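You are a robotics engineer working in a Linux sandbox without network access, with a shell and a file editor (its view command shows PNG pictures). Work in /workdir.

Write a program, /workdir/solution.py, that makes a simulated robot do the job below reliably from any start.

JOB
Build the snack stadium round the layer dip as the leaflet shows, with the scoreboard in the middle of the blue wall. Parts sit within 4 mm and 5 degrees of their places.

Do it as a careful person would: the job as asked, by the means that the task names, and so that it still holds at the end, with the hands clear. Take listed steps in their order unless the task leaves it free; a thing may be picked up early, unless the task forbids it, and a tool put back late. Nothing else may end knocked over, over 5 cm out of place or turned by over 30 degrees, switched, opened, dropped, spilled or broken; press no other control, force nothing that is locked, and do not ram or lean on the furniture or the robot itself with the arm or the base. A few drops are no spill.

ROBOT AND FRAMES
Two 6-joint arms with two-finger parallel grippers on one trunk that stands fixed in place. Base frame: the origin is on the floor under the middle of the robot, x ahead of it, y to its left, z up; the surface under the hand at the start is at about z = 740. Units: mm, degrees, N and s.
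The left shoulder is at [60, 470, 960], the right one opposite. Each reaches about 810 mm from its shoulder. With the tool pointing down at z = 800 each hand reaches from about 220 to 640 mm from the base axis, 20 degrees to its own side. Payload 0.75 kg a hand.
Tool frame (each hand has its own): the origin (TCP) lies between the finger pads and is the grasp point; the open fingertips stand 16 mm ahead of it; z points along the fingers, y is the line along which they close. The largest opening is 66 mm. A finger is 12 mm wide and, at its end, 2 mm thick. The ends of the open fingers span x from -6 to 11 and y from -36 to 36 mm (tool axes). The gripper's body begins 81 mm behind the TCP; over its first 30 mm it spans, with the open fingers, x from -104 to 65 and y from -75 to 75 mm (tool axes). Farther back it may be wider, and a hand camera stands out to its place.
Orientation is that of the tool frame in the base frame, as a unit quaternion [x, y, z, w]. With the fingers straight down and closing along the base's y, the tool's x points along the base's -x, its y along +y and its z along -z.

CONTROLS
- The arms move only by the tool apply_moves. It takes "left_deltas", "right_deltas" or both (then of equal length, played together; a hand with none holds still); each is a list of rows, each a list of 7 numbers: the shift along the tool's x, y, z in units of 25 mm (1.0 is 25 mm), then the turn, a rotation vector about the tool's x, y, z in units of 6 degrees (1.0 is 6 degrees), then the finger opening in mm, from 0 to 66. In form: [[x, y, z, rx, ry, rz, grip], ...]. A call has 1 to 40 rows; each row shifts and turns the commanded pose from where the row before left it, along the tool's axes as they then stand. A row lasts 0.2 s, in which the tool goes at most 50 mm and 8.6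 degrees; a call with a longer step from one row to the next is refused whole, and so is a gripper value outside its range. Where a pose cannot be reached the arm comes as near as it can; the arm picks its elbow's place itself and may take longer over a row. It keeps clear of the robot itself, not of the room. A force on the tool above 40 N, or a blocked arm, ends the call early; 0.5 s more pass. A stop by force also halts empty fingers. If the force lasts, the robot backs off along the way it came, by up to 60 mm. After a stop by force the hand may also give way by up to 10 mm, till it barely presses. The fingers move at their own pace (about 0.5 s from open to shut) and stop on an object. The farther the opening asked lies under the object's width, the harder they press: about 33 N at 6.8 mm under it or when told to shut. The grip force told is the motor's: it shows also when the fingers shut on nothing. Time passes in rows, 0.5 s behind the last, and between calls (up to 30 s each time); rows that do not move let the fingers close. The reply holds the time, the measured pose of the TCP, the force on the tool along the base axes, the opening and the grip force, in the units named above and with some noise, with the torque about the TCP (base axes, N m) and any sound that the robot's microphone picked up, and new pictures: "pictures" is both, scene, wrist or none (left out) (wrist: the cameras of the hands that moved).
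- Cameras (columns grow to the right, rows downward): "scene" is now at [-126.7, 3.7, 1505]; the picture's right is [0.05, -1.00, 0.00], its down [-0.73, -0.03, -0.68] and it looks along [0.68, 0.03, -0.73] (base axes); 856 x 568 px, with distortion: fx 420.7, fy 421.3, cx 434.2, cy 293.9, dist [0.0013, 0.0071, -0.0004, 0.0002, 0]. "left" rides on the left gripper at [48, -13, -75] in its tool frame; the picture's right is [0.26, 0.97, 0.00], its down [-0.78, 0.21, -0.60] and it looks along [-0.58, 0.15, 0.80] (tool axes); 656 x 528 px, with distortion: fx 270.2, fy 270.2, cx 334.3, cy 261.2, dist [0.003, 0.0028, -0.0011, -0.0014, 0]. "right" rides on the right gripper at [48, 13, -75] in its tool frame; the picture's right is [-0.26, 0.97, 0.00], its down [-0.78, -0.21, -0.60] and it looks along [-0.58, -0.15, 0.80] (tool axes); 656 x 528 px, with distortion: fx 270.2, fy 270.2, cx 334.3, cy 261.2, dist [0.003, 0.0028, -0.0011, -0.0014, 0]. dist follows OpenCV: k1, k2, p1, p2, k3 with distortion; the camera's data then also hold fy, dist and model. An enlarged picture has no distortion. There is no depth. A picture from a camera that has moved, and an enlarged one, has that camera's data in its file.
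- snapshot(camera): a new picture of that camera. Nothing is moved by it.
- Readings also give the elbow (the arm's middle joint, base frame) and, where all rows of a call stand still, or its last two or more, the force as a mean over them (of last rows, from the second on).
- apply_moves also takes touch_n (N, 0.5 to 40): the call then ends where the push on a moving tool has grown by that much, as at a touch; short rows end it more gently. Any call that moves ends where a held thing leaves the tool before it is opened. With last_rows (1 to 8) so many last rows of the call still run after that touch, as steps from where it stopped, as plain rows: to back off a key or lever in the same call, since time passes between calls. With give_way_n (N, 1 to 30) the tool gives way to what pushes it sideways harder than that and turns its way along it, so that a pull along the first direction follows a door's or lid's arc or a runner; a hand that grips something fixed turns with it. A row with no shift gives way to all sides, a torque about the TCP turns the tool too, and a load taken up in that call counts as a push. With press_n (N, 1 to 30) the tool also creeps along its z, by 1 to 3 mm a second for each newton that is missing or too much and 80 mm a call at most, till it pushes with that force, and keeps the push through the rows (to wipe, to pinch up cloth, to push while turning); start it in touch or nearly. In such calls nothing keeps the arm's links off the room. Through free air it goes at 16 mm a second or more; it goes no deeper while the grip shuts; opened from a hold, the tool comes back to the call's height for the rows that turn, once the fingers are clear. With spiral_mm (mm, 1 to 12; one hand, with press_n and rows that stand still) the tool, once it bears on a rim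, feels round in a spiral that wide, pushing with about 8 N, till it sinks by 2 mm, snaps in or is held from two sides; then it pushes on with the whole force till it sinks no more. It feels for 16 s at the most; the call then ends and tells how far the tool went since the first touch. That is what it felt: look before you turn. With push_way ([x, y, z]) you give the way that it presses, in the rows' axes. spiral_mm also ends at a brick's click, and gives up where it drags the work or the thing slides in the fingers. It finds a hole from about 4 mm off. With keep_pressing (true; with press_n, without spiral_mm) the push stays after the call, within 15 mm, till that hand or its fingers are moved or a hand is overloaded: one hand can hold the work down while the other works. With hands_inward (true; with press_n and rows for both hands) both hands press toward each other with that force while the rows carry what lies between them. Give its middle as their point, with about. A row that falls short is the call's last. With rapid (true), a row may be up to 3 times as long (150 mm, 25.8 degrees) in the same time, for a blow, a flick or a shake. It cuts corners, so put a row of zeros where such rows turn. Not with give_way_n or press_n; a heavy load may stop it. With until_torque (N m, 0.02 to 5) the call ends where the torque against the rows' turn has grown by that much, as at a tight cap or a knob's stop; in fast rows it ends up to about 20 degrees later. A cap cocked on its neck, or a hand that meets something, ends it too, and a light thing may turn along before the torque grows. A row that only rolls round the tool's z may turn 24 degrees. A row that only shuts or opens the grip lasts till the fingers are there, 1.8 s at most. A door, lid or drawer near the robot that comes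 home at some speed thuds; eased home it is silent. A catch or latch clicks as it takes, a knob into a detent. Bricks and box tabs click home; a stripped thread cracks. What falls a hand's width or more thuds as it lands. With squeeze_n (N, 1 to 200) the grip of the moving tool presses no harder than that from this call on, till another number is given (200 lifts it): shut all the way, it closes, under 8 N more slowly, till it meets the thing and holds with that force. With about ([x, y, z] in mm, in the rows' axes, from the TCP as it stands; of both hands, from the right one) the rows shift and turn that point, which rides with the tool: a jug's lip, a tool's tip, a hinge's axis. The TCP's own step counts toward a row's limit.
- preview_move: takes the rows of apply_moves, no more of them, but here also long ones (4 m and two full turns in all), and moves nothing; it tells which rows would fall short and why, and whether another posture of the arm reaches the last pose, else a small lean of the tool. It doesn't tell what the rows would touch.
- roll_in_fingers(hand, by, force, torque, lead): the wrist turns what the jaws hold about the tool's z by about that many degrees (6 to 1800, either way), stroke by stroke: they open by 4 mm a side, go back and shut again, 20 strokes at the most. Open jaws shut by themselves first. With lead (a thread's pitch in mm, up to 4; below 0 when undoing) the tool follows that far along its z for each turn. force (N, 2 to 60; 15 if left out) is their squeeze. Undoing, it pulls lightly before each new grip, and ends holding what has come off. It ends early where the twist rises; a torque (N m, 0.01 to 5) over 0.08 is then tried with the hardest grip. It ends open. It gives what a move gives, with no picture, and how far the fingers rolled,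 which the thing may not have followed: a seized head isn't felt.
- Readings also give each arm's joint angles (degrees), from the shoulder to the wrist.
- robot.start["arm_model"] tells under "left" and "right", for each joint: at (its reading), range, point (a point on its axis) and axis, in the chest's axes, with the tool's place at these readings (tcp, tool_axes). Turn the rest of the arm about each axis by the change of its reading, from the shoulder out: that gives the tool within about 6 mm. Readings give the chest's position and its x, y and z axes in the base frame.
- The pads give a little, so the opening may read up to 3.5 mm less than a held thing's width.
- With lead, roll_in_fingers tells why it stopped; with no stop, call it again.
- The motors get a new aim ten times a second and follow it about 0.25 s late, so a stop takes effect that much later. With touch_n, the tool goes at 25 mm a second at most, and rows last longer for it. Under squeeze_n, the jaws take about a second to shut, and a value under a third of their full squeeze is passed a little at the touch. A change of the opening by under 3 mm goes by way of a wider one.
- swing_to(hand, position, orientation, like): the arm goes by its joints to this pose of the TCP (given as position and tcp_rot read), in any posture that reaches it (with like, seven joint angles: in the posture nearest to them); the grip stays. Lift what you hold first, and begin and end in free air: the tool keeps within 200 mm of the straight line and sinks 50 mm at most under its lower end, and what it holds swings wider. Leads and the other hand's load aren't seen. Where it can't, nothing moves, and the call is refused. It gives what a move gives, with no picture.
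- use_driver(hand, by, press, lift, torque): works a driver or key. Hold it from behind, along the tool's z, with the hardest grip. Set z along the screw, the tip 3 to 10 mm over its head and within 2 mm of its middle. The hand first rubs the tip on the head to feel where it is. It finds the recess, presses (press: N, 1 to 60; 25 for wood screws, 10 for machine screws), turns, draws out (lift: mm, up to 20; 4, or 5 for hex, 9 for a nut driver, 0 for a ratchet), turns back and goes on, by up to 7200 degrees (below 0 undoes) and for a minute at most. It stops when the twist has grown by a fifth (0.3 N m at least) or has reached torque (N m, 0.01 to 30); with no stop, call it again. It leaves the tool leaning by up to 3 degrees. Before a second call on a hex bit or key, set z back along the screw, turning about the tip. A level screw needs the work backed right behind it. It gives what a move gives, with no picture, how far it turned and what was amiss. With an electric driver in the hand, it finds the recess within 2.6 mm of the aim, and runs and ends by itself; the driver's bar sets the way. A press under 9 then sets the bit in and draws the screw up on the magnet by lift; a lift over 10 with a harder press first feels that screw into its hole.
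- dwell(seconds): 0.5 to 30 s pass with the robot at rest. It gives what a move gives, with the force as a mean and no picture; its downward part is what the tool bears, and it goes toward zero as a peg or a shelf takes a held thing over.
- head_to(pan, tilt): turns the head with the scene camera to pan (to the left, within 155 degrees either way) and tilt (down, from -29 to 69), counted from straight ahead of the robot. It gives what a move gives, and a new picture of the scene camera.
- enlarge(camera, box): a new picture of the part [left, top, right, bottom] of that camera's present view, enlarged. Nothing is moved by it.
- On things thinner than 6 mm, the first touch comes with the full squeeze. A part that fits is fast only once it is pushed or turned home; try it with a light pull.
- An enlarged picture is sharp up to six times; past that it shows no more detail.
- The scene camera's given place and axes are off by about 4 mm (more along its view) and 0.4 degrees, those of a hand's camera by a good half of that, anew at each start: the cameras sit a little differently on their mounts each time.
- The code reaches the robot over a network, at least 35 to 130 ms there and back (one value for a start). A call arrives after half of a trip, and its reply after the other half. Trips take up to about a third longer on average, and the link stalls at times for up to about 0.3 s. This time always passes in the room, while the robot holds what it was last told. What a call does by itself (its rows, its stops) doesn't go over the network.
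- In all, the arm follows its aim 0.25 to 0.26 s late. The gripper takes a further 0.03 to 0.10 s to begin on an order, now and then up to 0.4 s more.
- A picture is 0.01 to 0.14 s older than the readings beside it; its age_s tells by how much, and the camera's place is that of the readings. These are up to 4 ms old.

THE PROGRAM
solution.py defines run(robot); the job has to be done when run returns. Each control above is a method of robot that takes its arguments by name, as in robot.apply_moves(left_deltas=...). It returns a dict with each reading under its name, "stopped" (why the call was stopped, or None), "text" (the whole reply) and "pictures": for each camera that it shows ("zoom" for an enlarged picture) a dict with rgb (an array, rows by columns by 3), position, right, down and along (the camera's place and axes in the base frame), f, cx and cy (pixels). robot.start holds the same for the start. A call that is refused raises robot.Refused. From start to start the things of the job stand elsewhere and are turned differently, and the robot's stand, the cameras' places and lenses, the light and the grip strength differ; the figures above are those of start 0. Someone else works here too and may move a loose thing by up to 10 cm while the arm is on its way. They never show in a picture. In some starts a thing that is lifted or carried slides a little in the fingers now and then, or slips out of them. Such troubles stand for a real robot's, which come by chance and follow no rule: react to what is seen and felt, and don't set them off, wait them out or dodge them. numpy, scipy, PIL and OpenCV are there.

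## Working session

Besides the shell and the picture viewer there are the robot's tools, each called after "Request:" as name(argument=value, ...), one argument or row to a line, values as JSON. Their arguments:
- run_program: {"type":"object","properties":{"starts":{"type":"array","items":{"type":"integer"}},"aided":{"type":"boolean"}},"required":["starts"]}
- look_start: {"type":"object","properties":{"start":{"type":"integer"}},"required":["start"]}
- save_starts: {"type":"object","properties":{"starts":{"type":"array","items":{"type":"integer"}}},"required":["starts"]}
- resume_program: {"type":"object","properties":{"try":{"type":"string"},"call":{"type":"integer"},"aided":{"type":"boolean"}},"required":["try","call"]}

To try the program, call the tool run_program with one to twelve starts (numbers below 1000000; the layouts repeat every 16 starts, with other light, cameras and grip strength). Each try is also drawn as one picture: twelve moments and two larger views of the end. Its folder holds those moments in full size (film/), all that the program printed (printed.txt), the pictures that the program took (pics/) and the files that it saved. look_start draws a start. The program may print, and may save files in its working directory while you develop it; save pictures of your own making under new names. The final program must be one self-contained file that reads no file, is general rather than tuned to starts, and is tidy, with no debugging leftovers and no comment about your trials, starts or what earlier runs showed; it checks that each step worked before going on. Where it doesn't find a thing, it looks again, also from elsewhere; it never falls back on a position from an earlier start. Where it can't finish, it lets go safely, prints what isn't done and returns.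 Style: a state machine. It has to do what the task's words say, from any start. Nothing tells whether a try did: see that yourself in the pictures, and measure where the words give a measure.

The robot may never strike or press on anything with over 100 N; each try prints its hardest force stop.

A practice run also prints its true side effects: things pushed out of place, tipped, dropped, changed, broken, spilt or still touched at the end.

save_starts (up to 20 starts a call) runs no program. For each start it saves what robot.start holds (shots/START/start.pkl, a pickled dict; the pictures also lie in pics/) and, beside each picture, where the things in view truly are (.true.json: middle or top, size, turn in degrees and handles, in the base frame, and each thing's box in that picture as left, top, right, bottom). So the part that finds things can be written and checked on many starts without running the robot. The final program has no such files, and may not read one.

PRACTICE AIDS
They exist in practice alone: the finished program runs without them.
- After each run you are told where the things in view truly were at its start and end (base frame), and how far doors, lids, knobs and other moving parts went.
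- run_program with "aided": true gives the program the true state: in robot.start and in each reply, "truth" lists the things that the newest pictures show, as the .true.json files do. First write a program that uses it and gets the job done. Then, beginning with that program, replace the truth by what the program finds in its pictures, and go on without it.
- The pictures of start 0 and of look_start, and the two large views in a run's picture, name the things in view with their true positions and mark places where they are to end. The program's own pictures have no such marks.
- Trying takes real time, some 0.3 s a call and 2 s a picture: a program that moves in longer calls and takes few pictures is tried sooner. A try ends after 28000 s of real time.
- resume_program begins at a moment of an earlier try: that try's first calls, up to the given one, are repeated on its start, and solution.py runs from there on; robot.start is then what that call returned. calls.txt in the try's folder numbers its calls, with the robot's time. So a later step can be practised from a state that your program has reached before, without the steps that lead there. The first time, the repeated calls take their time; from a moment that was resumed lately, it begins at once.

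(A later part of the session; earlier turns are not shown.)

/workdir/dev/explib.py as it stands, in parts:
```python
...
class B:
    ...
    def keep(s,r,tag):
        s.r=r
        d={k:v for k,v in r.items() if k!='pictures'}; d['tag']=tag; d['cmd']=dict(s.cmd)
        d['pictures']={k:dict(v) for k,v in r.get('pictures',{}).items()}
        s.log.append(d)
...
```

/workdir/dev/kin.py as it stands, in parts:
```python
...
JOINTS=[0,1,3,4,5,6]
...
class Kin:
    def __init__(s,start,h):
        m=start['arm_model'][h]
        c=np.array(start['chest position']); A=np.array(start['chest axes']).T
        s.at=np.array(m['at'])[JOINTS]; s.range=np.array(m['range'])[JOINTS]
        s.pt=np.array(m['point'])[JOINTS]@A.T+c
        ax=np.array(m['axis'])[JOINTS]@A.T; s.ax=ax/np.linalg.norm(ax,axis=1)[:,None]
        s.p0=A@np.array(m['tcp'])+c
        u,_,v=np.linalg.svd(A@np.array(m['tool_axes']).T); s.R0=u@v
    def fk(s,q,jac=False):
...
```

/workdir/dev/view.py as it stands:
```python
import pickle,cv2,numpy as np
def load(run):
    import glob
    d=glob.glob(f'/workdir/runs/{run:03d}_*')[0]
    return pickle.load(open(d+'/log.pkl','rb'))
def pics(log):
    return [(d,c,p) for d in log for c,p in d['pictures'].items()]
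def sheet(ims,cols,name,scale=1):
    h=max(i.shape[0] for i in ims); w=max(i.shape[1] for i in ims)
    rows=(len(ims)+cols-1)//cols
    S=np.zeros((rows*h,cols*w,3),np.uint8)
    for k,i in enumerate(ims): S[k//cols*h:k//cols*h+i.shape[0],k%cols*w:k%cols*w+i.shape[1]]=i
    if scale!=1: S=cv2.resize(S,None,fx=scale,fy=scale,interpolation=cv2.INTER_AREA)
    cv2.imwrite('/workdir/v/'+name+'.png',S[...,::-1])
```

```bash
mkdir -p /workdir/src; cd /workdir/src; cat > p0_geometry.py <<'EOF'
import itertools
from dataclasses import dataclass, field

import cv2
import numpy as np
from scipy.spatial.transform import Rotation

# ---------------------------------------------------------------------------
# Poses: 4 x 4 matrices, millimetres
# ---------------------------------------------------------------------------

X, Y, Z = np.eye(3)
DEG = np.pi / 180


def unit(v):
    return v / np.maximum(np.linalg.norm(v, axis=-1, keepdims=True), 1e-12)


def rotation(vector):
    return cv2.Rodrigues(np.asarray(vector, float))[0]


def rotation_vector(matrix):
    return Rotation.from_matrix(matrix[:3, :3]).as_rotvec()


def pose(place=(0, 0, 0), turn=None):
    result = np.eye(4)
    result[:3, 3] = place
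    if turn is not None:
        result[:3, :3] = turn
    return result


def upright(x=0.0, y=0.0, z=0.0, yaw=0.0):
    return pose((x, y, z), rotation(Z * yaw * DEG))


def inverse(t):
    return pose(-t[:3, :3].T @ t[:3, 3], t[:3, :3].T)


def carry(t, points):
    return np.asarray(points, float) @ t[:3, :3].T + t[:3, 3]


def nudged(t, twist):
    """Shift a pose and turn it about its own origin, both in its parent's axes."""
    return pose(t[:3, 3] + twist[:3], rotation(twist[3:]) @ t[:3, :3])


def shifted(t, shift):
    return pose(t[:3, 3] + shift, t[:3, :3])


def twist_between(a, b):
    return np.r_[b[:3, 3] - a[:3, 3], rotation_vector(b[:3, :3] @ a[:3, :3].T)]


def gap_between(a, b):
    """Distance in mm and angle in degrees from one pose to another."""
    twist = twist_between(a, b)
    return np.linalg.norm(twist[:3]), np.linalg.norm(twist[3:]) / DEG


def yaw_of(t):
    return np.arctan2(t[1, 0], t[0, 0]) / DEG


def lean_of(t):
    return np.arccos(np.clip(t[2, 2], -1, 1)) / DEG


def wrapped(angle, period=360.0):
    return (angle + period / 2) % period - period / 2


def spread(shift=(0, 0, 0), turn=(0, 0, 0)):
    """Columns that span a pose's uncertainty, from deviations in mm and degrees."""
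    sigma = np.r_[np.broadcast_to(shift, 3), np.broadcast_to(turn, 3) * DEG]
    return np.diag(sigma)[:, sigma > 0]


EOF
cat > p1_shapes.py <<'EOF'
# ---------------------------------------------------------------------------
# Shapes: boxes that hide and collide, and sample points on the edges to be seen
# ---------------------------------------------------------------------------

def box(x, y, z, at=(0, 0)):
    """A box from its half sizes in x and y and its range in z."""
    return np.array([[at[0] - x, at[1] - y, z[0]], [at[0] + x, at[1] + y, z[1]]], float)


def inside(boxes, points):
    if not len(boxes):
        return np.zeros(len(points), bool)
    points = points[:, None]
    return ((points > boxes[:, 0]) & (points < boxes[:, 1])).all(2).any(1)


def without(block, hole):
    """The boxes that remain of a box when another is cut out of it."""
    if (hole[1] <= block[0]).any() or (hole[0] >= block[1]).any():
        return [block]
    pieces, rest = [], block.copy()
    for axis in (2, 1, 0):
        for side in (0, 1):
            if rest[0, axis] < hole[side, axis] < rest[1, axis]:
                piece = rest.copy()
                piece[1 - side, axis] = rest[side, axis] = hole[side, axis]
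                pieces.append(piece)
    return pieces


class Shape:
    """Each edge sample has a point, a direction, the normals of its two faces and a radius."""

    def __init__(self, colour, blocks=(), holes=(), radius=0.0, step=2.5, keep=None):
        self.step = step
        self.colour = colour
        boxes = list(blocks)
        for hole in holes:
            boxes = [piece for block in boxes for piece in without(block, hole)]
        self.boxes = np.array(boxes).reshape(-1, 2, 3)
        self.point, self.along, self.first, self.second = np.zeros((4, 0, 3))
        self.radius, self.kind, self.paint = np.zeros(0), np.zeros(0, int), np.zeros(0, int)
        for block in [*blocks, *holes]:
            for axis in range(3):
                self._add_box_edges(block, axis, radius, keep)

    def _add_box_edges(self, block, axis, radius, keep):
        one, two = [a for a in range(3) if a != axis]
        for i, j in itertools.product((0, 1), repeat=2):
            ends = block.copy()
            ends[:, one], ends[:, two] = block[i, one], block[j, two]
            points = self._points_between(*ends)
            signs = list(itertools.product((-1, 1), repeat=2))
            normals = [(s * np.eye(3)[one], t * np.eye(3)[two]) for s, t in signs]
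            filled = np.array([inside(self.boxes, points - 0.05 * (a + b)) for a, b in normals])
            for full, (a, b) in zip(filled, normals):
                chosen = full & (filled.sum(0) == 1)
                if keep is not None:
                    chosen &= keep(points, axis)
                self._append(points[chosen], np.eye(3)[axis], a, b, radius, CORNER, self.colour)

    def _points_between(self, a, b):
        count = max(1, round(np.linalg.norm(b - a) / self.step) - 1)
        return a + (b - a) * np.linspace(0, 1, count + 2)[1:-1, None]

    def _append(self, points, along, first, second, radius, kind, colour):
        ones = np.ones(len(points), int)
        self.point = np.vstack([self.point, points - radius * (first + second)])
        self.along = np.vstack([self.along, np.outer(ones, along)])
        self.first = np.vstack([self.first, np.outer(ones, first)])
        self.second = np.vstack([self.second, np.outer(ones, second)])
        self.radius = np.r_[self.radius, ones * radius]
        self.kind = np.r_[self.kind, ones * kind]
        self.paint = np.r_[self.paint, ones * list(COLOURS).index(colour)]

    def add_edge(self, a, b, first, second, radius=0.0, kind=None, colour=None):
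        a, b = np.array(a, float), np.array(b, float)
        self._append(self._points_between(a, b), unit(b - a), first, second, radius,
                     CORNER if kind is None else kind, colour or self.colour)

    def add_rod(self, a, b, radius):
        for start, end in ((a, b), (b, a)):
            self.add_edge(start, end, np.zeros(3), np.zeros(3), radius, ROD)
        ends = np.array([a, b], float)
        margin = radius * 0.8 * (1 - np.abs(unit(ends[1] - ends[0])))
        self.boxes = np.vstack([self.boxes, [[ends.min(0) - margin, ends.max(0) + margin]]])

    def add_ring(self, z, radius, inward=False):
        """The rim of a round top, or of a round hole, about the z axis."""
        for angle in np.arange(12) * np.pi / 6:
            out = np.array([np.cos(angle), np.sin(angle), 0])
            self._append((out * radius + Z * z)[None], np.cross(Z, out), Z,
                         -out if inward else out, 0.0, BRINK if inward else CORNER, self.colour)

    def add_outline(self, corners, normal, colour=None, kind=None):
        """The border of a flat patch whose corners run anticlockwise round its normal."""
        corners = np.array(corners, float)
        for a, b in zip(corners, np.roll(corners, -1, 0)):
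            self.add_edge(a, b, normal, unit(np.cross(b - a, normal)),
                          kind=PATCH if kind is None else kind, colour=colour)

    @property
    def bounds(self):
        return np.array([self.boxes[:, 0].min(0), self.boxes[:, 1].max(0)])

    @property
    def corners(self):
        return np.array(list(itertools.product(*self.bounds.T)))


# Kinds of edges: between two faces, along a round bar, round a flat patch, round a hollow.
CORNER, ROD, PATCH, BRINK = range(4)

EOF
cat > p2_parts.py <<'EOF'
# Colours after white balance: log(red / green), log(blue / green), their tolerances,
# and the range of brightness against the table's white.
COLOURS = {
    "bamboo": (0.24, -0.50, 0.10, 0.16, 0.25, 1.6),
    "walnut": (0.40, -0.42, 0.14, 0.16, 0.10, 1.2),
    "red": (1.15, -0.05, 0.40, 0.22, 0.10, 1.3),
    "blue": (-0.40, 0.65, 0.22, 0.28, 0.08, 1.3),
    "white": (0.0, 0.0, 0.08, 0.10, 0.45, 3.0),
    "black": (0.0, 0.0, 0.14, 0.16, 0.0, 0.42),
    "yellow": (0.24, -1.45, 0.14, 0.55, 0.25, 1.8),
    "orange": (0.75, -0.85, 0.22, 0.40, 0.20, 1.6),
    "green": (-0.22, -0.95, 0.16, 0.45, 0.20, 1.8),
    "glass": (0.0, 0.0, 1.5, 1.5, 0.0, 3.0),
}

BASE_TOP = 21.0
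POST_AT = (163.4, 120.4)
GOAL_AT = 90.5
SIDE_TRAY_AT = 84.0
END_TRAY_AT = 127.0


def base_shape():
    hollows = [(76, 46, 0, 0)]
    for s in (-1, 1):
        hollows += [(96, 24, 0, s * SIDE_TRAY_AT), (24, 51, s * END_TRAY_AT, 0),
                    (6.6, 6.6, s * GOAL_AT, 0)]
        hollows += [(13.6, 13.6, s * POST_AT[0], t * POST_AT[1]) for t in (-1, 1)]
    shape = Shape("bamboo", [box(185, 142, (0, BASE_TOP))],
                  [box(x, y, (BASE_TOP - 8, 30), at) for x, y, *at in hollows],
                  step=4.0, keep=lambda points, axis: (np.abs(points[:, :2]) > (184, 141)).any(1)
                  & (points[:, 2] > 1))
    for x, y, u, v in hollows:
        shape.step = 2.0 if x < 20 else 4.0
        shape.add_outline([(u - x, v - y, BASE_TOP), (u - x, v + y, BASE_TOP),
                           (u + x, v + y, BASE_TOP), (u + x, v - y, BASE_TOP)], Z, kind=BRINK)
    return shape


EOF
cat > p3_vision.py <<'EOF'
# ---------------------------------------------------------------------------
# Vision: fit the poses of known shapes, and of cameras, to the edges in pictures
# ---------------------------------------------------------------------------

class Frame:
    """A pose in its parent, free to move within the spread of its prior."""

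    def __init__(self, prior, freedom=None, parent=None):
        self.prior, self.parent = prior, parent
        self.freedom = np.zeros((6, 0)) if freedom is None else freedom
        self.value = np.zeros(self.freedom.shape[1])
        self.covariance = self.freedom @ self.freedom.T

    @property
    def local(self):
        return nudged(self.prior, self.freedom @ self.value)

    @property
    def world(self):
        return self.local if self.parent is None else self.parent.world @ self.local

    @property
    def chain(self):
        return [self] + ([] if self.parent is None else self.parent.chain)


class Picture:
    def __init__(self, data, white=None):
        self.rgb = np.asarray(data["rgb"])
        self.focal = np.array([data["f"], data.get("fy") or data["f"]], float)
        self.centre = np.array([data["cx"], data["cy"]], float) - PIXEL_CENTRE
        self.lens = np.zeros(5) if data.get("dist") is None else np.asarray(data["dist"], float)
        axes = np.column_stack([data["right"], data["down"], data["along"]])
        self.told = pose(data["position"], Rotation.from_matrix(axes).as_matrix())
        self.size = np.array(self.rgb.shape[1::-1])
        self.white = white_of(self.rgb) if white is None else white
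        self.image = self.rgb.astype(np.float32) * (170 / self.white).astype(np.float32)
        self.hidden = np.zeros(self.rgb.shape[:2], np.uint8)
        self.camera = Frame(self.told)

    def project(self, points):
        """Pixels of points that are given in the camera's frame."""
        flat = np.clip(points[..., :2] / np.maximum(points[..., 2:], 1.0), -3, 3)
        k1, k2, p1, p2, k3 = self.lens
        x, y = flat[..., 0], flat[..., 1]
        r = np.minimum(x * x + y * y, 4.0)
        gain = 1 + r * (k1 + r * (k2 + r * k3))
        bent = np.stack([x * gain + 2 * p1 * x * y + p2 * (r + 2 * x * x),
                         y * gain + 2 * p2 * x * y + p1 * (r + 2 * y * y)], -1)
        return bent * self.focal + self.centre

    def pixels(self, points):
        return self.project(carry(inverse(self.camera.world), points))

    def on_plane(self, pixels, height):
        """Where the rays through pixels meet a level plane."""
        pixels = np.asarray(pixels, float)
        rays = np.concatenate([(pixels - self.centre) / self.focal, np.ones_like(pixels[..., :1])], -1)
        rays[..., :2] -= (self.project(rays * 100) - pixels) / self.focal
        eye = self.camera.world
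        rays = rays @ eye[:3, :3].T
        return eye[:3, 3] + rays * (height - eye[2, 3]) / np.minimum(rays[..., 2:], -1e-3)

    def shows(self, pixels, margin=3):
        within = ((pixels >= margin) & (pixels < self.size - 1 - margin)).all(-1)
        index = np.clip(np.rint(pixels).astype(int), 0, self.size - 1)
        return within & (self.hidden[index[..., 1], index[..., 0]] == 0)

    def sample(self, pixels):
        pixels = pixels.astype(np.float32)
        return cv2.remap(self.image, pixels[..., 0], pixels[..., 1], cv2.INTER_LINEAR,
                         borderMode=cv2.BORDER_REPLICATE)


PIXEL_CENTRE = 0.0
PALETTE = np.array(list(COLOURS.values()))


def white_of(rgb):
    """The colour of the table and the tiles: the commonest light grey of a picture."""
    pixels = rgb[::4, ::4].reshape(-1, 3).astype(float) + 1
    pixels = pixels[pixels.sum(1) > 0.6 * np.percentile(pixels.sum(1), 90)]
    tint = np.log(pixels[:, ::2] / pixels[:, 1:2])
    centre = np.array([0.04, -0.08])
    for reach in (0.25, 0.12, 0.06):
        near = np.linalg.norm(tint - centre, axis=1) < reach
        if near.sum() < 50:
            break
        centre = np.median(tint[near], 0)
    return np.exp([centre[0], 0, centre[1]]) * np.median(pixels[near if near.any() else ~near, 1])


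def likeness(colours, paint):
    """How much balanced colours look like paints (rows of the palette), from 0 to 1."""
    logs = np.log(colours + 8.0)
    red = (logs[..., 0] - logs[..., 1] - paint[..., 0]) / paint[..., 2]
    blue = (logs[..., 2] - logs[..., 1] - paint[..., 1]) / paint[..., 3]
    light = colours.max(-1) / 170
    beyond = np.maximum(paint[..., 4] / np.maximum(light, 1e-3), light / paint[..., 5])
    beyond = np.maximum(beyond - 1, 0) / 0.2
    return np.exp(-0.5 * ((red ** 2 + blue ** 2) / 2 + beyond ** 2))


def blocked(eye, points, solids):
    """Whether the line from the eye to each point passes through one of (boxes, pose)."""
    result = np.zeros(len(points), bool)
    for boxes, place in solids:
        into = inverse(place)
        origin = carry(into, eye)
        rays = carry(into, points) - origin
        rays = np.where(np.abs(rays) < 1e-9, 1e-9, rays)
        outer = np.array([[boxes[:, 0].min(0), boxes[:, 1].max(0)]])
        near = np.flatnonzero(~result & pierced(origin, rays, outer))
        if len(near):
            result[near] = pierced(origin, rays[near], boxes)
    return result


def pierced(origin, rays, boxes):
    low = (boxes[:, 0] + 0.15 - origin) / rays[:, None]
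    high = (boxes[:, 1] - 0.15 - origin) / rays[:, None]
    enter, leave = np.minimum(low, high).max(2), np.maximum(low, high).min(2)
    end = 1 - 1.0 / np.linalg.norm(rays, axis=1)[:, None]
    return ((enter < leave) & (leave > 0) & (enter < end)).any(1)


class Sight:
    """One shape, at the pose of a frame, as one picture should show it."""

    def __init__(self, picture, shape, frame, weight=1.0, most=260):
        self.picture, self.shape, self.frame = picture, shape, frame
        self.weight, self.most = weight, most
        self.count = 0
        self.agreement = 0.0

    def lay_out(self, solids):
        """Pick the samples that are in view, with their pixels and outward normals."""
        shape, picture, place = self.shape, self.picture, self.frame.world
        camera = picture.camera.world
        towards = unit(carry(inverse(place), camera[:3, 3]) - shape.point)
        facing = np.array([(shape.first * towards).sum(1), (shape.second * towards).sum(1)])
        corner = shape.kind == CORNER
        crease = corner & (facing > 0.06).all(0)
        seen = np.where(corner, (facing > 0.06).any(0), (shape.kind == ROD) | (facing[0] > 0.1))
        seen &= ~(crease & (shape.radius > 1.6))
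        out = unit(np.cross(shape.along, towards))
        lead = np.where((corner & ~crease)[:, None], shape.first + shape.second, shape.second)
        out *= np.where((out * lead).sum(1) < 0, -1, 1)[:, None]
        bulge = np.where(crease[:, None], (shape.first + shape.second) * 0.7071, out)
        points = carry(place, shape.point + bulge * shape.radius[:, None])
        local = carry(inverse(camera), points)
        pixels = picture.project(local)
        seen &= (local[:, 2] > 25) & picture.shows(pixels) & (np.abs((shape.along * towards).sum(1)) < 0.985)
        index = np.flatnonzero(seen)
        index = index[~blocked(camera[:3, 3], points[index], solids + [(shape.boxes, place)])]
        if len(index) > self.most:
            index = index[np.linspace(0, len(index) - 1, self.most).astype(int)]
        self.index, self.count = index, len(index)
        self.points, self.pixels, self.crease = points[index], pixels[index], crease[index]
        steps = [(picture.project(local[index] + 0.1 * camera[axis, :3]) - self.pixels) / 0.1
                 for axis in range(3)]
        motion = np.stack(steps, -1)
        tangent = np.einsum("nij,nj->ni", motion, shape.along[index] @ place[:3, :3].T)
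        self.reach = np.clip(np.linalg.norm(tangent, axis=1) * 1.2, 1.0, 4.0)
        self.tangent = unit(tangent)
        normal = self.tangent[:, ::-1] * (1, -1)
        outward = np.einsum("nij,nj->ni", motion, out[index] @ place[:3, :3].T)
        self.normal = normal * np.where((normal * outward).sum(1) < 0, -1, 1)[:, None]
        self.gradient = np.einsum("ni,nij->nj", self.normal, motion)

    def jacobian(self, frames):
        """How the samples move along their normals with the free values of the frames."""
        blocks = []
        for frame in frames:
            sign = (frame in self.frame.chain) - (frame in self.picture.camera.chain)
            axes = np.eye(3) if frame.parent is None else frame.parent.world[:3, :3]
            moment = np.cross(self.points - frame.world[:3, 3], self.gradient)
            blocks.append(sign * np.hstack([self.gradient @ axes, moment @ axes]) @ frame.freedom)
        return np.hstack(blocks) if blocks else np.zeros((self.count, 0))

    def find_edges(self, width, most=4):
        """The likeliest edges along each sample's normal: their offsets and merits."""
        picture = self.picture
        steps = np.arange(-width - 4, width + 5)
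        line = self.pixels[:, None] + steps[:, None] * self.normal[:, None]
        aside = (self.tangent * self.reach[:, None])[:, None]
        profile = sum(picture.sample(line + k * aside) for k in np.linspace(-1, 1, 5)) / 5
        slope = np.linalg.norm(profile[:, 2:] - profile[:, :-2], axis=2)
        before, here, after = slope[:, 2:-4], slope[:, 3:-3], slope[:, 4:-2]
        peak = (here > before) & (here >= after)
        offset = steps[4:-4] + 0.5 * (before - after) / np.minimum(before + after - 2 * here, -1e-6)
        inner, outer = profile[:, 2:-6], profile[:, 6:-2]
        contrast = here / (np.maximum(inner.max(2), outer.max(2)) + 40)
        merit = peak * contrast ** 2 / (contrast ** 2 + 0.05 ** 2) * picture.shows(line[:, 4:-4], 1)
        paint = PALETTE[self.shape.paint[self.index]][:, None]
        within, beyond = likeness(inner, paint), likeness(outer, paint)
        brink = (self.shape.kind[self.index] == BRINK)[:, None]
        darker = outer.sum(2) < inner.sum(2)
        merit *= within * np.where(self.crease[:, None], 0.7 * beyond,
                                   np.where(brink, darker, 1 - 0.4 * beyond))
        best = np.argsort(-merit * (1 - 0.2 * np.abs(steps[4:-4]) / width), axis=1)[:, :most]
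        return np.take_along_axis(offset, best, 1), np.take_along_axis(merit, best, 1)


def fit(sights, solids=(), search=True, rounds=3):
    """Move the free frames until the sights agree with their pictures.

    Solids are (shape, frame) pairs that may hide an edge."""
    frames = [f for s in sights for f in s.frame.chain + s.picture.camera.chain if len(f.value)]
    frames = list(dict.fromkeys(frames))
    ends = np.cumsum([len(f.value) for f in frames])
    for turn in range(rounds):
        wide = search and turn == 0
        for sight in sights:
            sight.lay_out([(s.boxes, f.world) for s, f in solids if f is not sight.frame])
        live = [s for s in sights if s.count]
        if not live or not frames:
            break
        jacobian = np.vstack([s.jacobian(frames) for s in live])
        width = np.percentile(np.linalg.norm(jacobian, axis=1), 80) * 3 if wide else 4
        width = int(np.clip(width, 4, 70))
        found = [s.find_edges(width, 6 if width > 12 else 3) for s in live]
        offsets, merits = (np.vstack(part) for part in zip(*found))
        weights = np.concatenate([np.full(s.count, s.weight) for s in live])
        value = np.concatenate([f.value for f in frames])
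        offsets = offsets + (jacobian @ value)[:, None]
        if width > 5:
            value = best_guess(jacobian, offsets, merits * weights[:, None], width)
        value, covariance, support = polish(jacobian, offsets, merits, weights, value)
        for frame, end in zip(frames, ends):
            own = slice(end - len(frame.value), end)
            frame.value = value[own]
            frame.covariance = frame.freedom @ covariance[own, own] @ frame.freedom.T
        for sight, share in zip(live, np.split(support, np.cumsum([s.count for s in live])[:-1])):
            sight.support, sight.agreement = share, share.mean()


def best_guess(jacobian, offsets, merits, width, count=160):
    """Let guesses from all over the prior slide onto edges, and return the best."""
    every = max(1, len(jacobian) // 220)
    jacobian, offsets, merits = (a[::every].astype(np.float32) for a in (jacobian, offsets, merits))
    size = jacobian.shape[1]
    guesses = np.random.default_rng(0).normal(size=(count, size)).astype(np.float32) * 1.2
    guesses[:count // 4] *= 0.4
    guesses[0] = 0
    outer = (jacobian[:, :, None] * jacobian[:, None]).reshape(len(jacobian), -1)
    for stage, sigma in enumerate(np.geomspace(max(width / 6, 2.0), 1.2, 9).tolist()):
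        miss = offsets - (guesses @ jacobian.T)[..., None]
        share = merits * np.exp(-0.5 * (miss / sigma) ** 2)
        score = share.max(2).sum(1) - 0.5 * (guesses ** 2).sum(1)
        if stage in (4, 6):
            kept = np.argsort(-score)[:len(guesses) // 2]
            guesses, miss, share, score = guesses[kept], miss[kept], share[kept], score[kept]
        share /= (share.sum(2, keepdims=True) + 0.15) * sigma ** 2 * 4
        normal = (share.sum(2) @ outer).reshape(-1, size, size) + np.eye(size, dtype=np.float32)
        pull = (share * miss).sum(2) @ jacobian - guesses
        guesses = guesses + np.linalg.solve(normal, pull[..., None])[..., 0]
    return guesses[np.argmax(score)].astype(float)


def polish(jacobian, offsets, merits, weights, value):
    """Robust least squares on the nearest edges: values, their covariance, each sample's support."""
    for sigma in (1.8, 1.4, 1.1, 0.9, 0.8, 0.7):
        miss = offsets - (jacobian @ value)[:, None]
        share = merits * np.exp(-0.5 * (miss / sigma) ** 2)
        share *= weights[:, None] / (share.sum(1, keepdims=True) + 0.15)
        normal = (jacobian.T * share.sum(1)) @ jacobian + np.eye(len(value))
        value = value + np.linalg.solve(normal, (share * miss).sum(1) @ jacobian - value)
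    support = (np.minimum(merits * 4, 1) * np.exp(-0.5 * (miss / 1.2) ** 2)).max(1)
    return value, np.linalg.inv(normal), support


EOF
cd ../dev; cat > lib.py <<'EOF'
import glob,pickle,sys,time,json
for _f in sorted(glob.glob('/workdir/src/p*.py')):
    exec(compile(open(_f).read(),_f,'exec'))
from view import load,pics,sheet
np.set_printoptions(precision=2,suppress=True,linewidth=200)
def draw(pic,sights,scale=1,crop=None):
    im=cv2.resize(pic.rgb,None,fx=scale,fy=scale,interpolation=cv2.INTER_CUBIC)
    hid=cv2.resize(pic.hidden,None,fx=scale,fy=scale,interpolation=cv2.INTER_NEAREST)
    cs,_=cv2.findContours((hid>0).astype(np.uint8),cv2.RETR_LIST,cv2.CHAIN_APPROX_SIMPLE); cv2.drawContours(im,cs,-1,(0,120,255),1)
    for s in sights:
        if s.picture is not pic or not s.count: continue
        sup=getattr(s,'support',np.zeros(s.count))
        if len(sup)!=s.count: sup=np.zeros(s.count)
        for p,w in zip(s.pixels,sup):
            q=((p+0.5)*scale-0.5)*16
            cv2.circle(im,(int(q[0]),int(q[1])),18,(0,255,0) if w>0.5 else (255,0,255),-1,cv2.LINE_AA,4)
    if crop is not None: im=im[int(crop[1]*scale):int(crop[3]*scale),int(crop[0]*scale):int(crop[2]*scale)]
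    return im
def faces(sights,solids=(),fixed=(),sig=1.0,verbose=True):
    """joint LSQ of face offsets and frames"""
    frames=list(dict.fromkeys(f for s in sights for f in s.frame.chain+s.picture.camera.chain if len(f.value)))
    keys={};rows=[];O=[];M=[];Js=[]
    for s in sights:
        s.lay_out([(a.boxes,f.world) for a,f in solids if f is not s.frame])
        if not s.count: continue
        o,m=s.find_edges(5,3);O.append(o);M.append(m);Js.append(s.jacobian(frames))
        sh=s.shape;R=s.frame.world[:3,:3]
        for i,g in zip(s.index,s.gradient):
            r={}
            g=g@R
            if sh.kind[i]==ROD:
                r[(sh.colour,'rod',float(sh.radius[i]))]=np.linalg.norm(g)
                for ax in range(3):
                    if abs(sh.along[i][ax])<0.5 and abs(sh.point[i][ax])>0.1:
                        r[(sh.colour,'rodpos'+'xyz'[ax],round(abs(float(sh.point[i][ax])),2))]=g[ax]*np.sign(sh.point[i][ax])
            else:
                for N in (sh.first[i],sh.second[i]):
                    ax=int(np.argmax(abs(N)));d=round(float(sh.point[i]@N+sh.radius[i]),2)
                    k=(sh.colour,'xyz'[ax] if abs(N[ax])>0.999 else 'o',d)
                    r[k]=r.get(k,0)+g@N
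            for k in r:
                if k[1:] not in fixed: keys.setdefault(k,len(keys))
            rows.append(r)
    F=np.zeros((len(rows),len(keys)))
    for i,r in enumerate(rows):
        for k,v in r.items():
            if k in keys: F[i,keys[k]]=v*sig
    J=np.vstack(Js);v0=np.concatenate([f.value for f in frames])
    O=np.vstack(O)+(J@v0)[:,None]
    v,C,sup=polish(np.hstack([J,F]),O,np.vstack(M),np.ones(len(J)),np.r_[v0,np.zeros(len(keys))])
    n=len(v0)
    if verbose:
        print('support',sup.mean())
        for k in sorted(keys): 
            i=keys[k]; print('  ',k,'->',round(k[2]+v[n+i]*sig,2),'+-',round(np.sqrt(C[n+i,n+i])*sig,2),'n',int((F[:,i]!=0).sum()))
    return v
EOF
cat > a2.py <<'EOF'
from lib import *
st,log=load(4); P=pics(log)
BASE=base_shape(); print(len(BASE.point),len(BASE.boxes))
w=white_of(P[0][2]['rgb']);print(w)
pic=Picture(P[1][2],w)
bf=Frame(upright(480,-55,740,-90),spread(4,0.7))
s=Sight(pic,BASE,bf,most=900);t=time.time();fit([s]);print(time.time()-t,s.count,s.agreement,bf.local[:3,3],rotation_vector(bf.local@inverse(bf.prior))/DEG)
ims=[draw(pic,[s])];S=[s]
B=Frame(upright(480,-55,740,-90))
ww=white_of(st['pictures']['right']['rgb']);print(ww)
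for d,c,p in P[2:21]:
    pic=Picture(p,ww); pic.camera=Frame(pic.told,spread(6,2.5))
    pic.hidden=cv2.dilate((pic.rgb.max(2)<55).astype(np.uint8),np.ones((7,7)))
    s=Sight(pic,BASE,B,most=400);t=time.time();fit([s],rounds=4);S.append(s)
    tw=twist_between(pic.told,pic.camera.local)
    print(round(time.time()-t,2),s.count,round(s.agreement,2),tw[:3],tw[3:]/DEG,np.sqrt(np.diag(pic.camera.covariance))[:3],d['right_joint angles'])
    ims.append(draw(pic,[s]))
sheet([ims[i] for i in (0,1,2,9,11,12)],3,'a',0.75)
faces(S,fixed=[('x',185),('y',142),('z',21)])
EOF
python3 a2.py
```

```text
1080 38
[188.73 177.   159.09]
0.10400724411010742 900 0.9696061041061789 [478.26 -63.16 738.42] [-0.21 -0.01 -0.15]
[194.3  189.   171.92]
0.13 400 0.98 [ 1.29  3.42 -0.35] [-2.09 -0.1  -1.81] [0.32 0.36 0.2 ] [40.3, 31.6, 0.0, 74.9, 0.6, 73.9, 40.0]
0.13 400 0.98 [ 1.08  3.31 -0.62] [-1.88 -0.01 -1.63] [0.13 0.22 0.16] [40.2, 36.9, 0.0, 78.3, 0.6, 64.3, 40.0]
0.13 400 0.98 [0.54 2.98 0.23] [-1.72 -0.16 -1.55] [0.21 0.17 0.16] [40.1, 37.0, 0.0, 79.2, 0.8, 63.7, -5.3]
0.13 400 0.98 [-0.11  2.3   0.83] [-1.49 -0.21 -1.54] [0.21 0.12 0.14] [40.1, 37.0, 0.0, 79.2, 0.7, 63.5, -49.9]
0.13 400 0.98 [0.28 1.75 0.37] [-1.38  0.03 -1.53] [0.2  0.12 0.1 ] [40.1, 37.0, 0.0, 79.3, 0.7, 63.5, -94.8]
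0.11 348 0.98 [ 1.41  3.03 -1.91] [-1.98  0.11 -1.58] [0.18 0.22 0.12] [40.1, 37.1, 0.0, 79.1, 0.6, 63.5, 84.9]
0.08 270 0.97 [ 1.86  2.26 -2.37] [-1.83  0.27 -1.57] [0.29 0.24 0.12] [40.1, 37.1, 0.0, 79.1, 0.5, 63.7, 129.8]
0.13 400 0.97 [ 2.25  3.86 -0.67] [-0.94 -0.73 -1.95] [0.13 0.3  0.14] [53.5, 30.2, 0.0, 89.7, -20.5, 50.9, 65.4]
0.12 400 0.98 [-1.96  2.1  -0.41] [-1.75 -0.59 -2.14] [0.15 0.18 0.11] [44.9, 61.2, 0.0, 33.1, 0.0, 85.8, 0.1]
0.12 386 0.98 [-0.88  3.4  -1.23] [-0.87  0.37 -1.35] [0.12 0.19 0.13] [44.7, 42.1, 0.0, 76.5, 1.0, 37.9, -1.2]
0.08 228 0.96 [-1.41  4.29 -1.73] [-0.33  1.11 -0.85] [0.23 0.51 0.46] [38.3, 45.5, 0.0, 71.1, 10.7, 24.8, -14.3]
0.12 345 0.99 [-3.05  2.84 -2.03] [-1.17  1.52 -0.41] [0.18 0.29 0.18] [29.9, 58.2, 0.0, 46.3, 40.3, 60.1, -75.6]
0.06 165 0.97 [-0.75  3.83 -1.25] [-2.25 -0.   -2.1 ] [0.59 0.54 0.3 ] [27.4, 59.1, 0.0, 37.3, 1.0, 83.8, 27.2]
0.05 147 0.99 [ 1.78  4.21 -1.35] [-0.96 -0.28 -1.96] [0.4  0.54 0.31] [32.9, 41.7, 0.0, 79.1, -25.6, 37.8, 50.2]
0.12 400 0.98 [-2.12  1.98  0.58] [-1.72 -0.02 -2.05] [0.26 0.1  0.2 ] [27.3, 59.1, 0.0, 37.3, 0.7, 83.9, -62.4]
0.13 400 0.96 [ 1.5   2.87 -0.75] [-1.69 -0.01 -1.32] [0.13 0.3  0.28] [41.3, 24.4, 0.0, 103.4, 0.7, 53.0, 40.8]
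0.12 360 0.92 [-1.89  3.12 -0.25] [-0.67  0.58 -1.29] [0.16 0.31 0.23] [59.7, 42.5, 0.0, 70.5, 0.0, 32.6, -0.1]
0.12 400 0.99 [ 1.18  3.62 -0.32] [-2.14 -0.15 -1.8 ] [0.27 0.33 0.17] [40.0, 33.1, 0.0, 74.5, 0.5, 74.1, 39.7]
0.12 400 0.98 [ 1.18  3.22 -0.21] [-2.14 -0.22 -2.2 ] [0.7  0.57 0.34] [40.1, 29.4, 0.0, 61.6, 0.5, 90.5, 39.9]
support 0.9871749015941247
   ('bamboo', 'x', -177.0) -> -176.76 +- 0.05 n 357
   ('bamboo', 'x', -151.0) -> -151.21 +- 0.05 n 364
   ('bamboo', 'x', -97.1) -> -96.64 +- 0.08 n 75
   ('bamboo', 'x', -96.0) -> -96.14 +- 0.05 n 396
   ('bamboo', 'x', -76.0) -> -76.11 +- 0.04 n 418
   ('bamboo', 'x', 83.9) -> 83.59 +- 0.09 n 45
   ('bamboo', 'x', 103.0) -> 102.98 +- 0.04 n 449
   ('bamboo', 'x', 149.8) -> 149.54 +- 0.05 n 313
   ('bamboo', 'y', -134.0) -> -133.67 +- 0.06 n 301
   ('bamboo', 'y', -108.0) -> -108.11 +- 0.04 n 665
   ('bamboo', 'y', -51.0) -> -51.08 +- 0.05 n 328
   ('bamboo', 'y', -46.0) -> -46.07 +- 0.03 n 608
   ('bamboo', 'y', -6.6) -> -6.58 +- 0.07 n 123
   ('bamboo', 'y', 60.0) -> 59.92 +- 0.03 n 798
   ('bamboo', 'y', 106.8) -> 106.51 +- 0.05 n 330
```

```bash
cd /workdir/src; sed -i 's/POST_AT = (163.4, 120.4)/POST_AT = (163.0, 120.0)/; s/GOAL_AT = 90.5/GOAL_AT = 90.0/' p2_parts.py; cd ../dev; cat > a3.py <<'EOF'
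from lib import *
from kin import Kin,JOINTS
from scipy.optimize import least_squares
st,log=load(4); P=pics(log)
BASE=base_shape()
w=white_of(P[0][2]['rgb'])
pic=Picture(P[1][2],w)
bf=Frame(upright(480,-55,740,-90),spread(4,0.7))
s=Sight(pic,BASE,bf,most=900);fit([s])
p2=Picture(P[0][2],w);p2.camera=Frame(p2.told,spread(0,.3))
s=Sight(p2,BASE,Frame(bf.local),most=900);fit([s]);print('pixel shift',p2.pixels(bf.local[:3,3])-Picture(P[0][2],w).pixels(bf.local[:3,3]))
B=Frame(upright(480,-55,740,-90))
ww=white_of(st['pictures']['right']['rgb'])
k=Kin(st,'right');D=[]
for d,c,p in P[2:27]:
    pic=Picture(p,ww); pic.camera=Frame(pic.told,spread(6,2.5))
    pic.hidden=cv2.dilate((pic.rgb.max(2)<55).astype(np.uint8),np.ones((7,7)))
    s=Sight(pic,BASE,B,most=400);fit([s],rounds=4)
    T=pose(d['right_position'],Rotation.from_quat(d['right_tcp_rot']).as_matrix())
    q=np.array(d['right_joint angles'])[JOINTS]
    D.append((q,pic.told,pic.camera.local,pic.camera.covariance,T,np.array(d['right_wrist_force']),np.array(d['right_moment'])))
    if len(D)<4: print('mount',(inverse(T)@pic.told)[:3].ravel())
pickle.dump(D,open('D4.pkl','wb'))
def feats(q,T,told,F,M):
    p,R,J,Pt=k.fk(q,True)
    J=J.copy()
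    c=told[:3,3]
    Jc=np.vstack([np.cross(J[3:].T,c-Pt).T,J[3:]])
    # gravity torques
    m=[(Pt[1]*.4+Pt[2]*.6,0.8,2),(Pt[2]*.5+Pt[4]*.5,0.85,3),(Pt[4]+R[:,2]*80-R[:,0]*8,0.85,6)]
    tau=np.zeros(6)
    for pos,mass,n in m:
        for j in range(n): tau[j]+=J[3:,j]@np.cross((pos-Pt[j])/1000,[0,0,-9.81*mass])
    Jm=J.copy();Jm[:3]/=1000
    tf=Jm.T@np.r_[F,M]
    Rc=told[:3,:3]
    mount=np.zeros((6,6));mount[:3,:3]=Rc;mount[3:,3:]=Rc
    return Jc,tau,mount,tf
for name in ('off','off+sag','off+sag+sign','off+sag+fric','off+sag+world'):
    A=[];b=[];W=[]
    for q,told,true,C,T,F,M in D:
        Jc,tau,mount,tf=feats(q,T,told,F,M)
        cols=[Jc*2*DEG,mount*[1.5,1.5,1.5,.2*DEG,.2*DEG,.2*DEG]]
        if 'sag' in name: cols.append(Jc*tau*np.array([0,.3,.3,2,1,2])*DEG)
        if 'sign' in name: cols.append(Jc*np.tanh(tau*10)*DEG*.5)
        if 'fric' in name: cols.append(Jc*tf*DEG*.2)
        if 'world' in name:
            Wd=np.eye(6);Wd[:3,3:]=np.cross(np.eye(3),told[:3,3]-[480,-55,740]).T;cols.append(Wd*[2,2,2,.3*DEG,.3*DEG,.3*DEG])
        A.append(np.hstack(cols));b.append(twist_between(told,true));W.append(np.linalg.inv(np.linalg.cholesky(C+np.diag([.2,.2,.2,.1*DEG,.1*DEG,.1*DEG])**2)))
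    Aw=np.vstack([w@a for w,a in zip(W,A)]);bw=np.concatenate([w@x for w,x in zip(W,b)])
    x=np.linalg.solve(Aw.T@Aw+np.eye(Aw.shape[1]),Aw.T@bw)
    res=np.array([bb-a@x for a,bb in zip(A,b)]);res[:,3:]/=DEG
    print(name,'rms',res.std(0),'\n',x)
    if name=='off+sag': print(res)
EOF
python3 a3.py
```

```text
pixel shift [-0.34 -0.36]
mount [ -0.26  -0.78  -0.58  48.13   0.97  -0.2   -0.15  13.1    0.    -0.6    0.8  -75.17]
mount [ -0.25  -0.78  -0.58  47.75   0.97  -0.2   -0.15  13.     0.    -0.6    0.8  -75.05]
mount [ -0.26  -0.78  -0.58  47.87   0.97  -0.21  -0.15  12.93  -0.    -0.6    0.8  -75.08]
off rms [0.25 0.26 0.23 0.07 0.04 0.03] 
 [ 0.23  0.4  -0.69 -0.69  0.78  1.31 -0.29 -0.04  0.16 -0.65 -0.98 -0.53]
off+sag rms [0.21 0.24 0.21 0.07 0.04 0.03] 
 [ 0.23  0.44 -0.44 -0.7   0.78  1.31 -0.3   0.1  -0.13 -0.6  -0.91 -0.49  0.   -0.01 -0.51 -0.11 -0.02 -0.02]
[[-0.02  0.03 -0.18 -0.12  0.03 -0.  ]
 [-0.02 -0.08  0.06  0.01 -0.   -0.  ]
 [ 0.19 -0.03  0.31 -0.01  0.06  0.01]
 [-0.02 -0.13  0.25  0.03  0.03  0.02]
 [ 0.23 -0.15 -0.21  0.06  0.11  0.03]
 [-0.14  0.02  0.07 -0.05  0.    0.  ]
 [ 0.23  0.02 -0.22 -0.05  0.04  0.02]
 [ 0.54 -0.13 -0.18  0.04  0.03 -0.07]
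 [ 0.34  0.03  0.14  0.04 -0.02 -0.03]
 [-0.09 -0.14 -0.11  0.03 -0.02  0.02]
 [ 0.15 -0.11 -0.11 -0.    0.08  0.01]
 [ 0.22  0.55 -0.34 -0.07 -0.    0.01]
 [ 0.4   0.71  0.05 -0.11  0.06 -0.04]
 [-0.32  0.04 -0.16  0.03 -0.    0.05]
 [-0.03  0.33  0.13 -0.09 -0.05 -0.02]
 [-0.14 -0.18  0.08  0.09  0.    0.01]
 [ 0.46 -0.57  0.51  0.14  0.1   0.03]
 [-0.11  0.26 -0.07 -0.13 -0.   -0.01]
 [ 0.22 -0.04 -0.3  -0.1   0.03 -0.04]
 [-0.04 -0.01  0.24  0.02  0.03  0.02]
 [-0.01  0.13  0.23  0.03  0.01  0.02]
 [-0.06 -0.01  0.19  0.07  0.    0.02]
 [-0.07  0.07  0.27  0.05  0.01  0.02]
 [-0.04  0.16  0.03 -0.03 -0.03  0.02]
 [-0.06  0.21  0.05  0.    0.    0.03]]
off+sag+sign rms [0.21 0.24 0.21 0.07 0.04 0.03] 
 [ 0.23  0.42 -0.42 -0.7   0.78  1.32 -0.31  0.07 -0.15 -0.5  -0.93 -0.5   0.   -0.01 -0.51 -0.07  0.09 -0.02  0.    0.1  -0.1  -0.08 -0.13 -0.05]
off+sag+fric rms [0.2  0.24 0.19 0.07 0.04 0.03] 
 [ 0.23  0.47 -0.51 -0.71  0.8   1.32 -0.31  0.05 -0.1  -0.61 -0.84 -0.43  0.   -0.03 -0.4  -0.08 -0.04 -0.02  0.03  0.03 -0.01  0.05 -0.05  0.11]
off+sag+world rms [0.14 0.18 0.16 0.06 0.04 0.02] 
 [ 0.24  0.27 -0.43 -0.74  0.76  1.32 -0.26 -0.16  0.06 -0.91 -0.88 -0.47  0.   -0.01 -0.19 -0.01  0.05 -0.02  0.28  0.4  -0.55  0.05  0.46 -0.09]
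```

```bash
cd /workdir/src; sed -i 's/^PIXEL_CENTRE = 0.0/PIXEL_CENTRE = 0.5/' p3_vision.py; cat > p4_kinematics.py <<'EOF'
# ---------------------------------------------------------------------------
# The arms' kinematics
# ---------------------------------------------------------------------------

TOOL_AXES = np.array([[0.0, 0, 1], [0, 1, 0], [-1, 0, 0]])
JOINTS = [0, 1, 3, 4, 5, 6]


def turn_about(axis, angle):
    """Rotations about x, y or z for an angle or an array of angles."""
    one, two = (axis + 1) % 3, (axis + 2) % 3
    result = np.zeros(np.shape(angle) + (3, 3))
    result[..., axis, axis] = 1
    result[..., one, one] = result[..., two, two] = np.cos(angle)
    result[..., two, one] = np.sin(angle)
    result[..., one, two] = -np.sin(angle)
    return result


class Linkage:
    """Waist, shoulder, elbow, forearm roll, wrist pitch and twist, in radians."""

    def __init__(self, start, hand):
        model = start["arm_model"][hand]
        chest = pose(start["chest position"], np.array(start["chest axes"]).T)
        points = carry(chest, model["point"])
        self.shoulder, elbow, wrist = points[1], points[3], points[5]
        self.home = chest @ pose(model["tcp"], Rotation.from_matrix(np.array(model["tool_axes"]).T).as_matrix())
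        self.upper = np.linalg.norm(elbow - self.shoulder)
        self.fore = np.linalg.norm(wrist - elbow)
        self.hand = np.linalg.norm(self.home[:3, 3] - wrist)
        side = np.sign(model["axis"][0][2])
        self.sign = np.array([side, 1, 1, side, 1, side])
        self.kink = np.arcsin((elbow - self.shoulder)[2] / self.upper) + model["at"][1] * DEG
        self.limits = np.sort(np.array(model["range"])[JOINTS] * self.sign[:, None]) * DEG

    def angles(self, reading):
        return np.array(reading)[JOINTS] * self.sign * DEG

    def links(self, q):
        """The tool's pose, and a point on each joint's axis with that axis."""
        waist = turn_about(2, q[0])
        upper = waist @ turn_about(1, q[1] - self.kink)
        fore = waist @ turn_about(1, q[1] + q[2] - np.pi / 2)
        rolled = fore @ turn_about(0, q[3])
        pitched = rolled @ turn_about(1, q[4])
        elbow = self.shoulder + self.upper * upper[:, 0]
        wrist = elbow + self.fore * fore[:, 0]
        tool = pose(wrist + self.hand * pitched[:, 0], pitched @ turn_about(0, q[5]) @ TOOL_AXES)
        points = np.array([self.shoulder, self.shoulder, elbow, wrist, wrist, wrist])
        return tool, points, np.array([Z, waist[:, 1], waist[:, 1], fore[:, 0], rolled[:, 1], pitched[:, 0]])

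    def forward(self, q):
        return self.links(q)[0]

    def jacobian(self, q, at=None):
        tool, points, axes = self.links(q)
        return np.vstack([np.cross(axes, (tool[:3, 3] if at is None else at) - points).T, axes.T])

    def solve(self, tool):
        """Joint angles for a pose or an array of poses; NaN where the arm is too short."""
        reach = tool[..., :3, 3] - self.hand * tool[..., :3, 2] - self.shoulder
        out, up = np.hypot(reach[..., 0], reach[..., 1]), reach[..., 2]
        span = np.hypot(out, up)
        cosine = (self.upper ** 2 + span ** 2 - self.fore ** 2) / (2 * self.upper * span)
        rise = np.arctan2(up, out) + np.arccos(np.where(np.abs(cosine) < 1, cosine, np.nan))
        dip = np.arctan2(self.upper * np.sin(rise) - up, out - self.upper * np.cos(rise))
        waist = np.arctan2(reach[..., 1], reach[..., 0])
        fore = turn_about(2, waist) @ turn_about(1, dip)
        rest = np.swapaxes(fore, -1, -2) @ tool[..., :3, :3] @ TOOL_AXES.T
        return np.stack([waist, self.kink - rise, dip + np.pi / 2 - self.kink + rise,
                         np.arctan2(rest[..., 1, 0], -rest[..., 2, 0]),
                         np.arccos(np.clip(rest[..., 0, 0], -1, 1)),
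                         np.arctan2(rest[..., 0, 1], rest[..., 0, 2])], -1)

    def read(self, reply, hand):
        """The joint angles that best agree with all of a reply's rounded readings."""
        told = self.angles(reply[hand + "_joint angles"])
        tool = pose(reply[hand + "_position"], Rotation.from_quat(reply[hand + "_tcp_rot"]).as_matrix())
        weight = np.r_[np.full(3, 1 / 0.1), np.full(3, 1 / (0.05 * DEG))]
        rows = np.vstack([self.jacobian(told) * weight[:, None], np.eye(6) / (0.04 * DEG)])
        miss = np.r_[twist_between(self.forward(told), tool) * weight, np.zeros(6)]
        return told + np.linalg.lstsq(rows, miss, rcond=None)[0]


def tool_turn(heading, tilt=0.0):
    """Fingers down, closing across the heading, and swung towards the heading by the tilt."""
    return turn_about(2, np.multiply(heading, DEG)) @ turn_about(1, np.multiply(tilt, -DEG)) @ np.diag([-1.0, 1, -1])


def row_between(a, b, grip):
    step = inverse(a) @ b
    return [*(step[:3, 3] / 25).tolist(), *(rotation_vector(step) / DEG / 6).tolist(), float(grip)]


EOF
cd ../dev; cat > mk.sh <<'EOF'
#!/bin/bash
cd /workdir; cat src/p*.py "$@" > solution.py
EOF
chmod +x mk.sh; cat > e3.py <<'EOF'
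import pickle
def run(robot):
    H=('left','right'); K={h:Linkage(robot.start,h) for h in H}
    q={h:K[h].read(robot.start,h) for h in H}; cmd={h:K[h].home for h in H}
    log=[]; rng=np.random.default_rng(1)
    def send(goal,n,hold=0,tag=''):
        kw={}
        for h in H:
            rows=[]
            for i in range(1,n+1):
                T=K[h].forward(q[h]+(goal[h]-q[h])*i/n); rows.append(row_between(cmd[h],T,66)); cmd[h]=T
            kw[h+'_deltas']=rows+[[0]*6+[66]]*hold; q[h]=goal[h]
        r=robot.apply_moves(**kw)
        log.append((tag,r['time'],n,hold,{h:(q[h].copy(),K[h].read(r,h),r[h+'_wrist_force'],r[h+'_moment']) for h in H}))
        if r['stopped']: print(r['stopped'])
    for pl,pr,tilt in (((380,200,960),(400,-200,900),0),((560,150,960),(590,-130,880),25),((300,400,920),(330,-380,900),0)):
        home={'left':K['left'].solve(pose(pl,tool_turn(-20,tilt))),'right':K['right'].solve(pose(pr,tool_turn(20,tilt)))}
        send(home,20,tag='go')
        off=np.zeros(6); d=np.ones(6)
        for i in range(130):
            flip=rng.random(6)<0.12
            d=np.where(flip,-d,d); d=np.where(abs(off)>2.5,-np.sign(off),d)
            size=[0.1,0.25,0.6,1.2][(i//33)%4]
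            off=off+d*size*rng.uniform(0.5,1.5,6)*(rng.random()>0.08)*[.6,1.3,1,1,1,1]
            send({h:home[h]+off*DEG for h in H},1,tag='walk')
        for k in range(2):
            T={h:K[h].forward(home[h]) for h in H}
            send({h:K[h].solve(shifted(T[h],Z*30)) for h in H},4,tag='up')
            for z in np.arange(27,-10,-3.): send({h:K[h].solve(shifted(T[h],Z*z)) for h in H},1+k*2,tag='down')
    pickle.dump((robot.start,log),open('log.pkl','wb'))
EOF
./mk.sh dev/e3.py; python3 -c "
from lib import *
for i in (0,5):
  st=pickle.load(open(f'../shots/{i}/start.pkl','rb'))
  for h in ('left','right'):
    k=Linkage(st,h);q=k.read(st,h);print(k.upper,k.fore,k.hand,k.kink/DEG,twist_between(k.forward(k.angles(st['arm_model'][h]['at'])),k.home)*[1,1,1,57,57,57],(k.solve(k.forward(q))-q)/DEG,(inverse(k.home)@Picture(st['pictures'][h]).told)[:3].ravel())
"
```

```text
305.91624670814724 299.99096653066067 199.7252863310001 78.77048795866327 [ 0.01 -0.02 -0.03 -0.   -0.05  0.04] [ 0.  0. -0. -0. -0.  0.] [  0.26  -0.78  -0.58  47.31   0.97   0.21   0.15 -12.29   0.    -0.6    0.8  -75.04]
305.8478379848384 299.99153321385586 199.72255756423692 78.77681785058347 [ 0.04  0.09  0.01  0.   -0.05 -0.03] [ 0. -0.  0. -0. -0.  0.] [ -0.25  -0.78  -0.58  48.06   0.97  -0.2   -0.15  12.91  -0.    -0.6    0.8  -75.15]
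305.8578754912157 300.0184827639791 199.7259622582901 78.76800540095158 [ 0.03  0.08 -0.03  0.01 -0.04  0.04] [-0. -0.  0. -0. -0.  0.] [  0.26  -0.78  -0.58  47.33   0.97   0.21   0.15 -12.49   0.    -0.6    0.8  -74.95]
305.83085194270376 300.0524954070537 199.7277647198807 78.7836225742611 [ 0.06  0.01  0.05  0.   -0.05 -0.05] [ 0.  0. -0.  0.  0.  0.] [ -0.25  -0.78  -0.58  48.04   0.97  -0.2   -0.15  12.6    0.    -0.6    0.8  -75.29]
```

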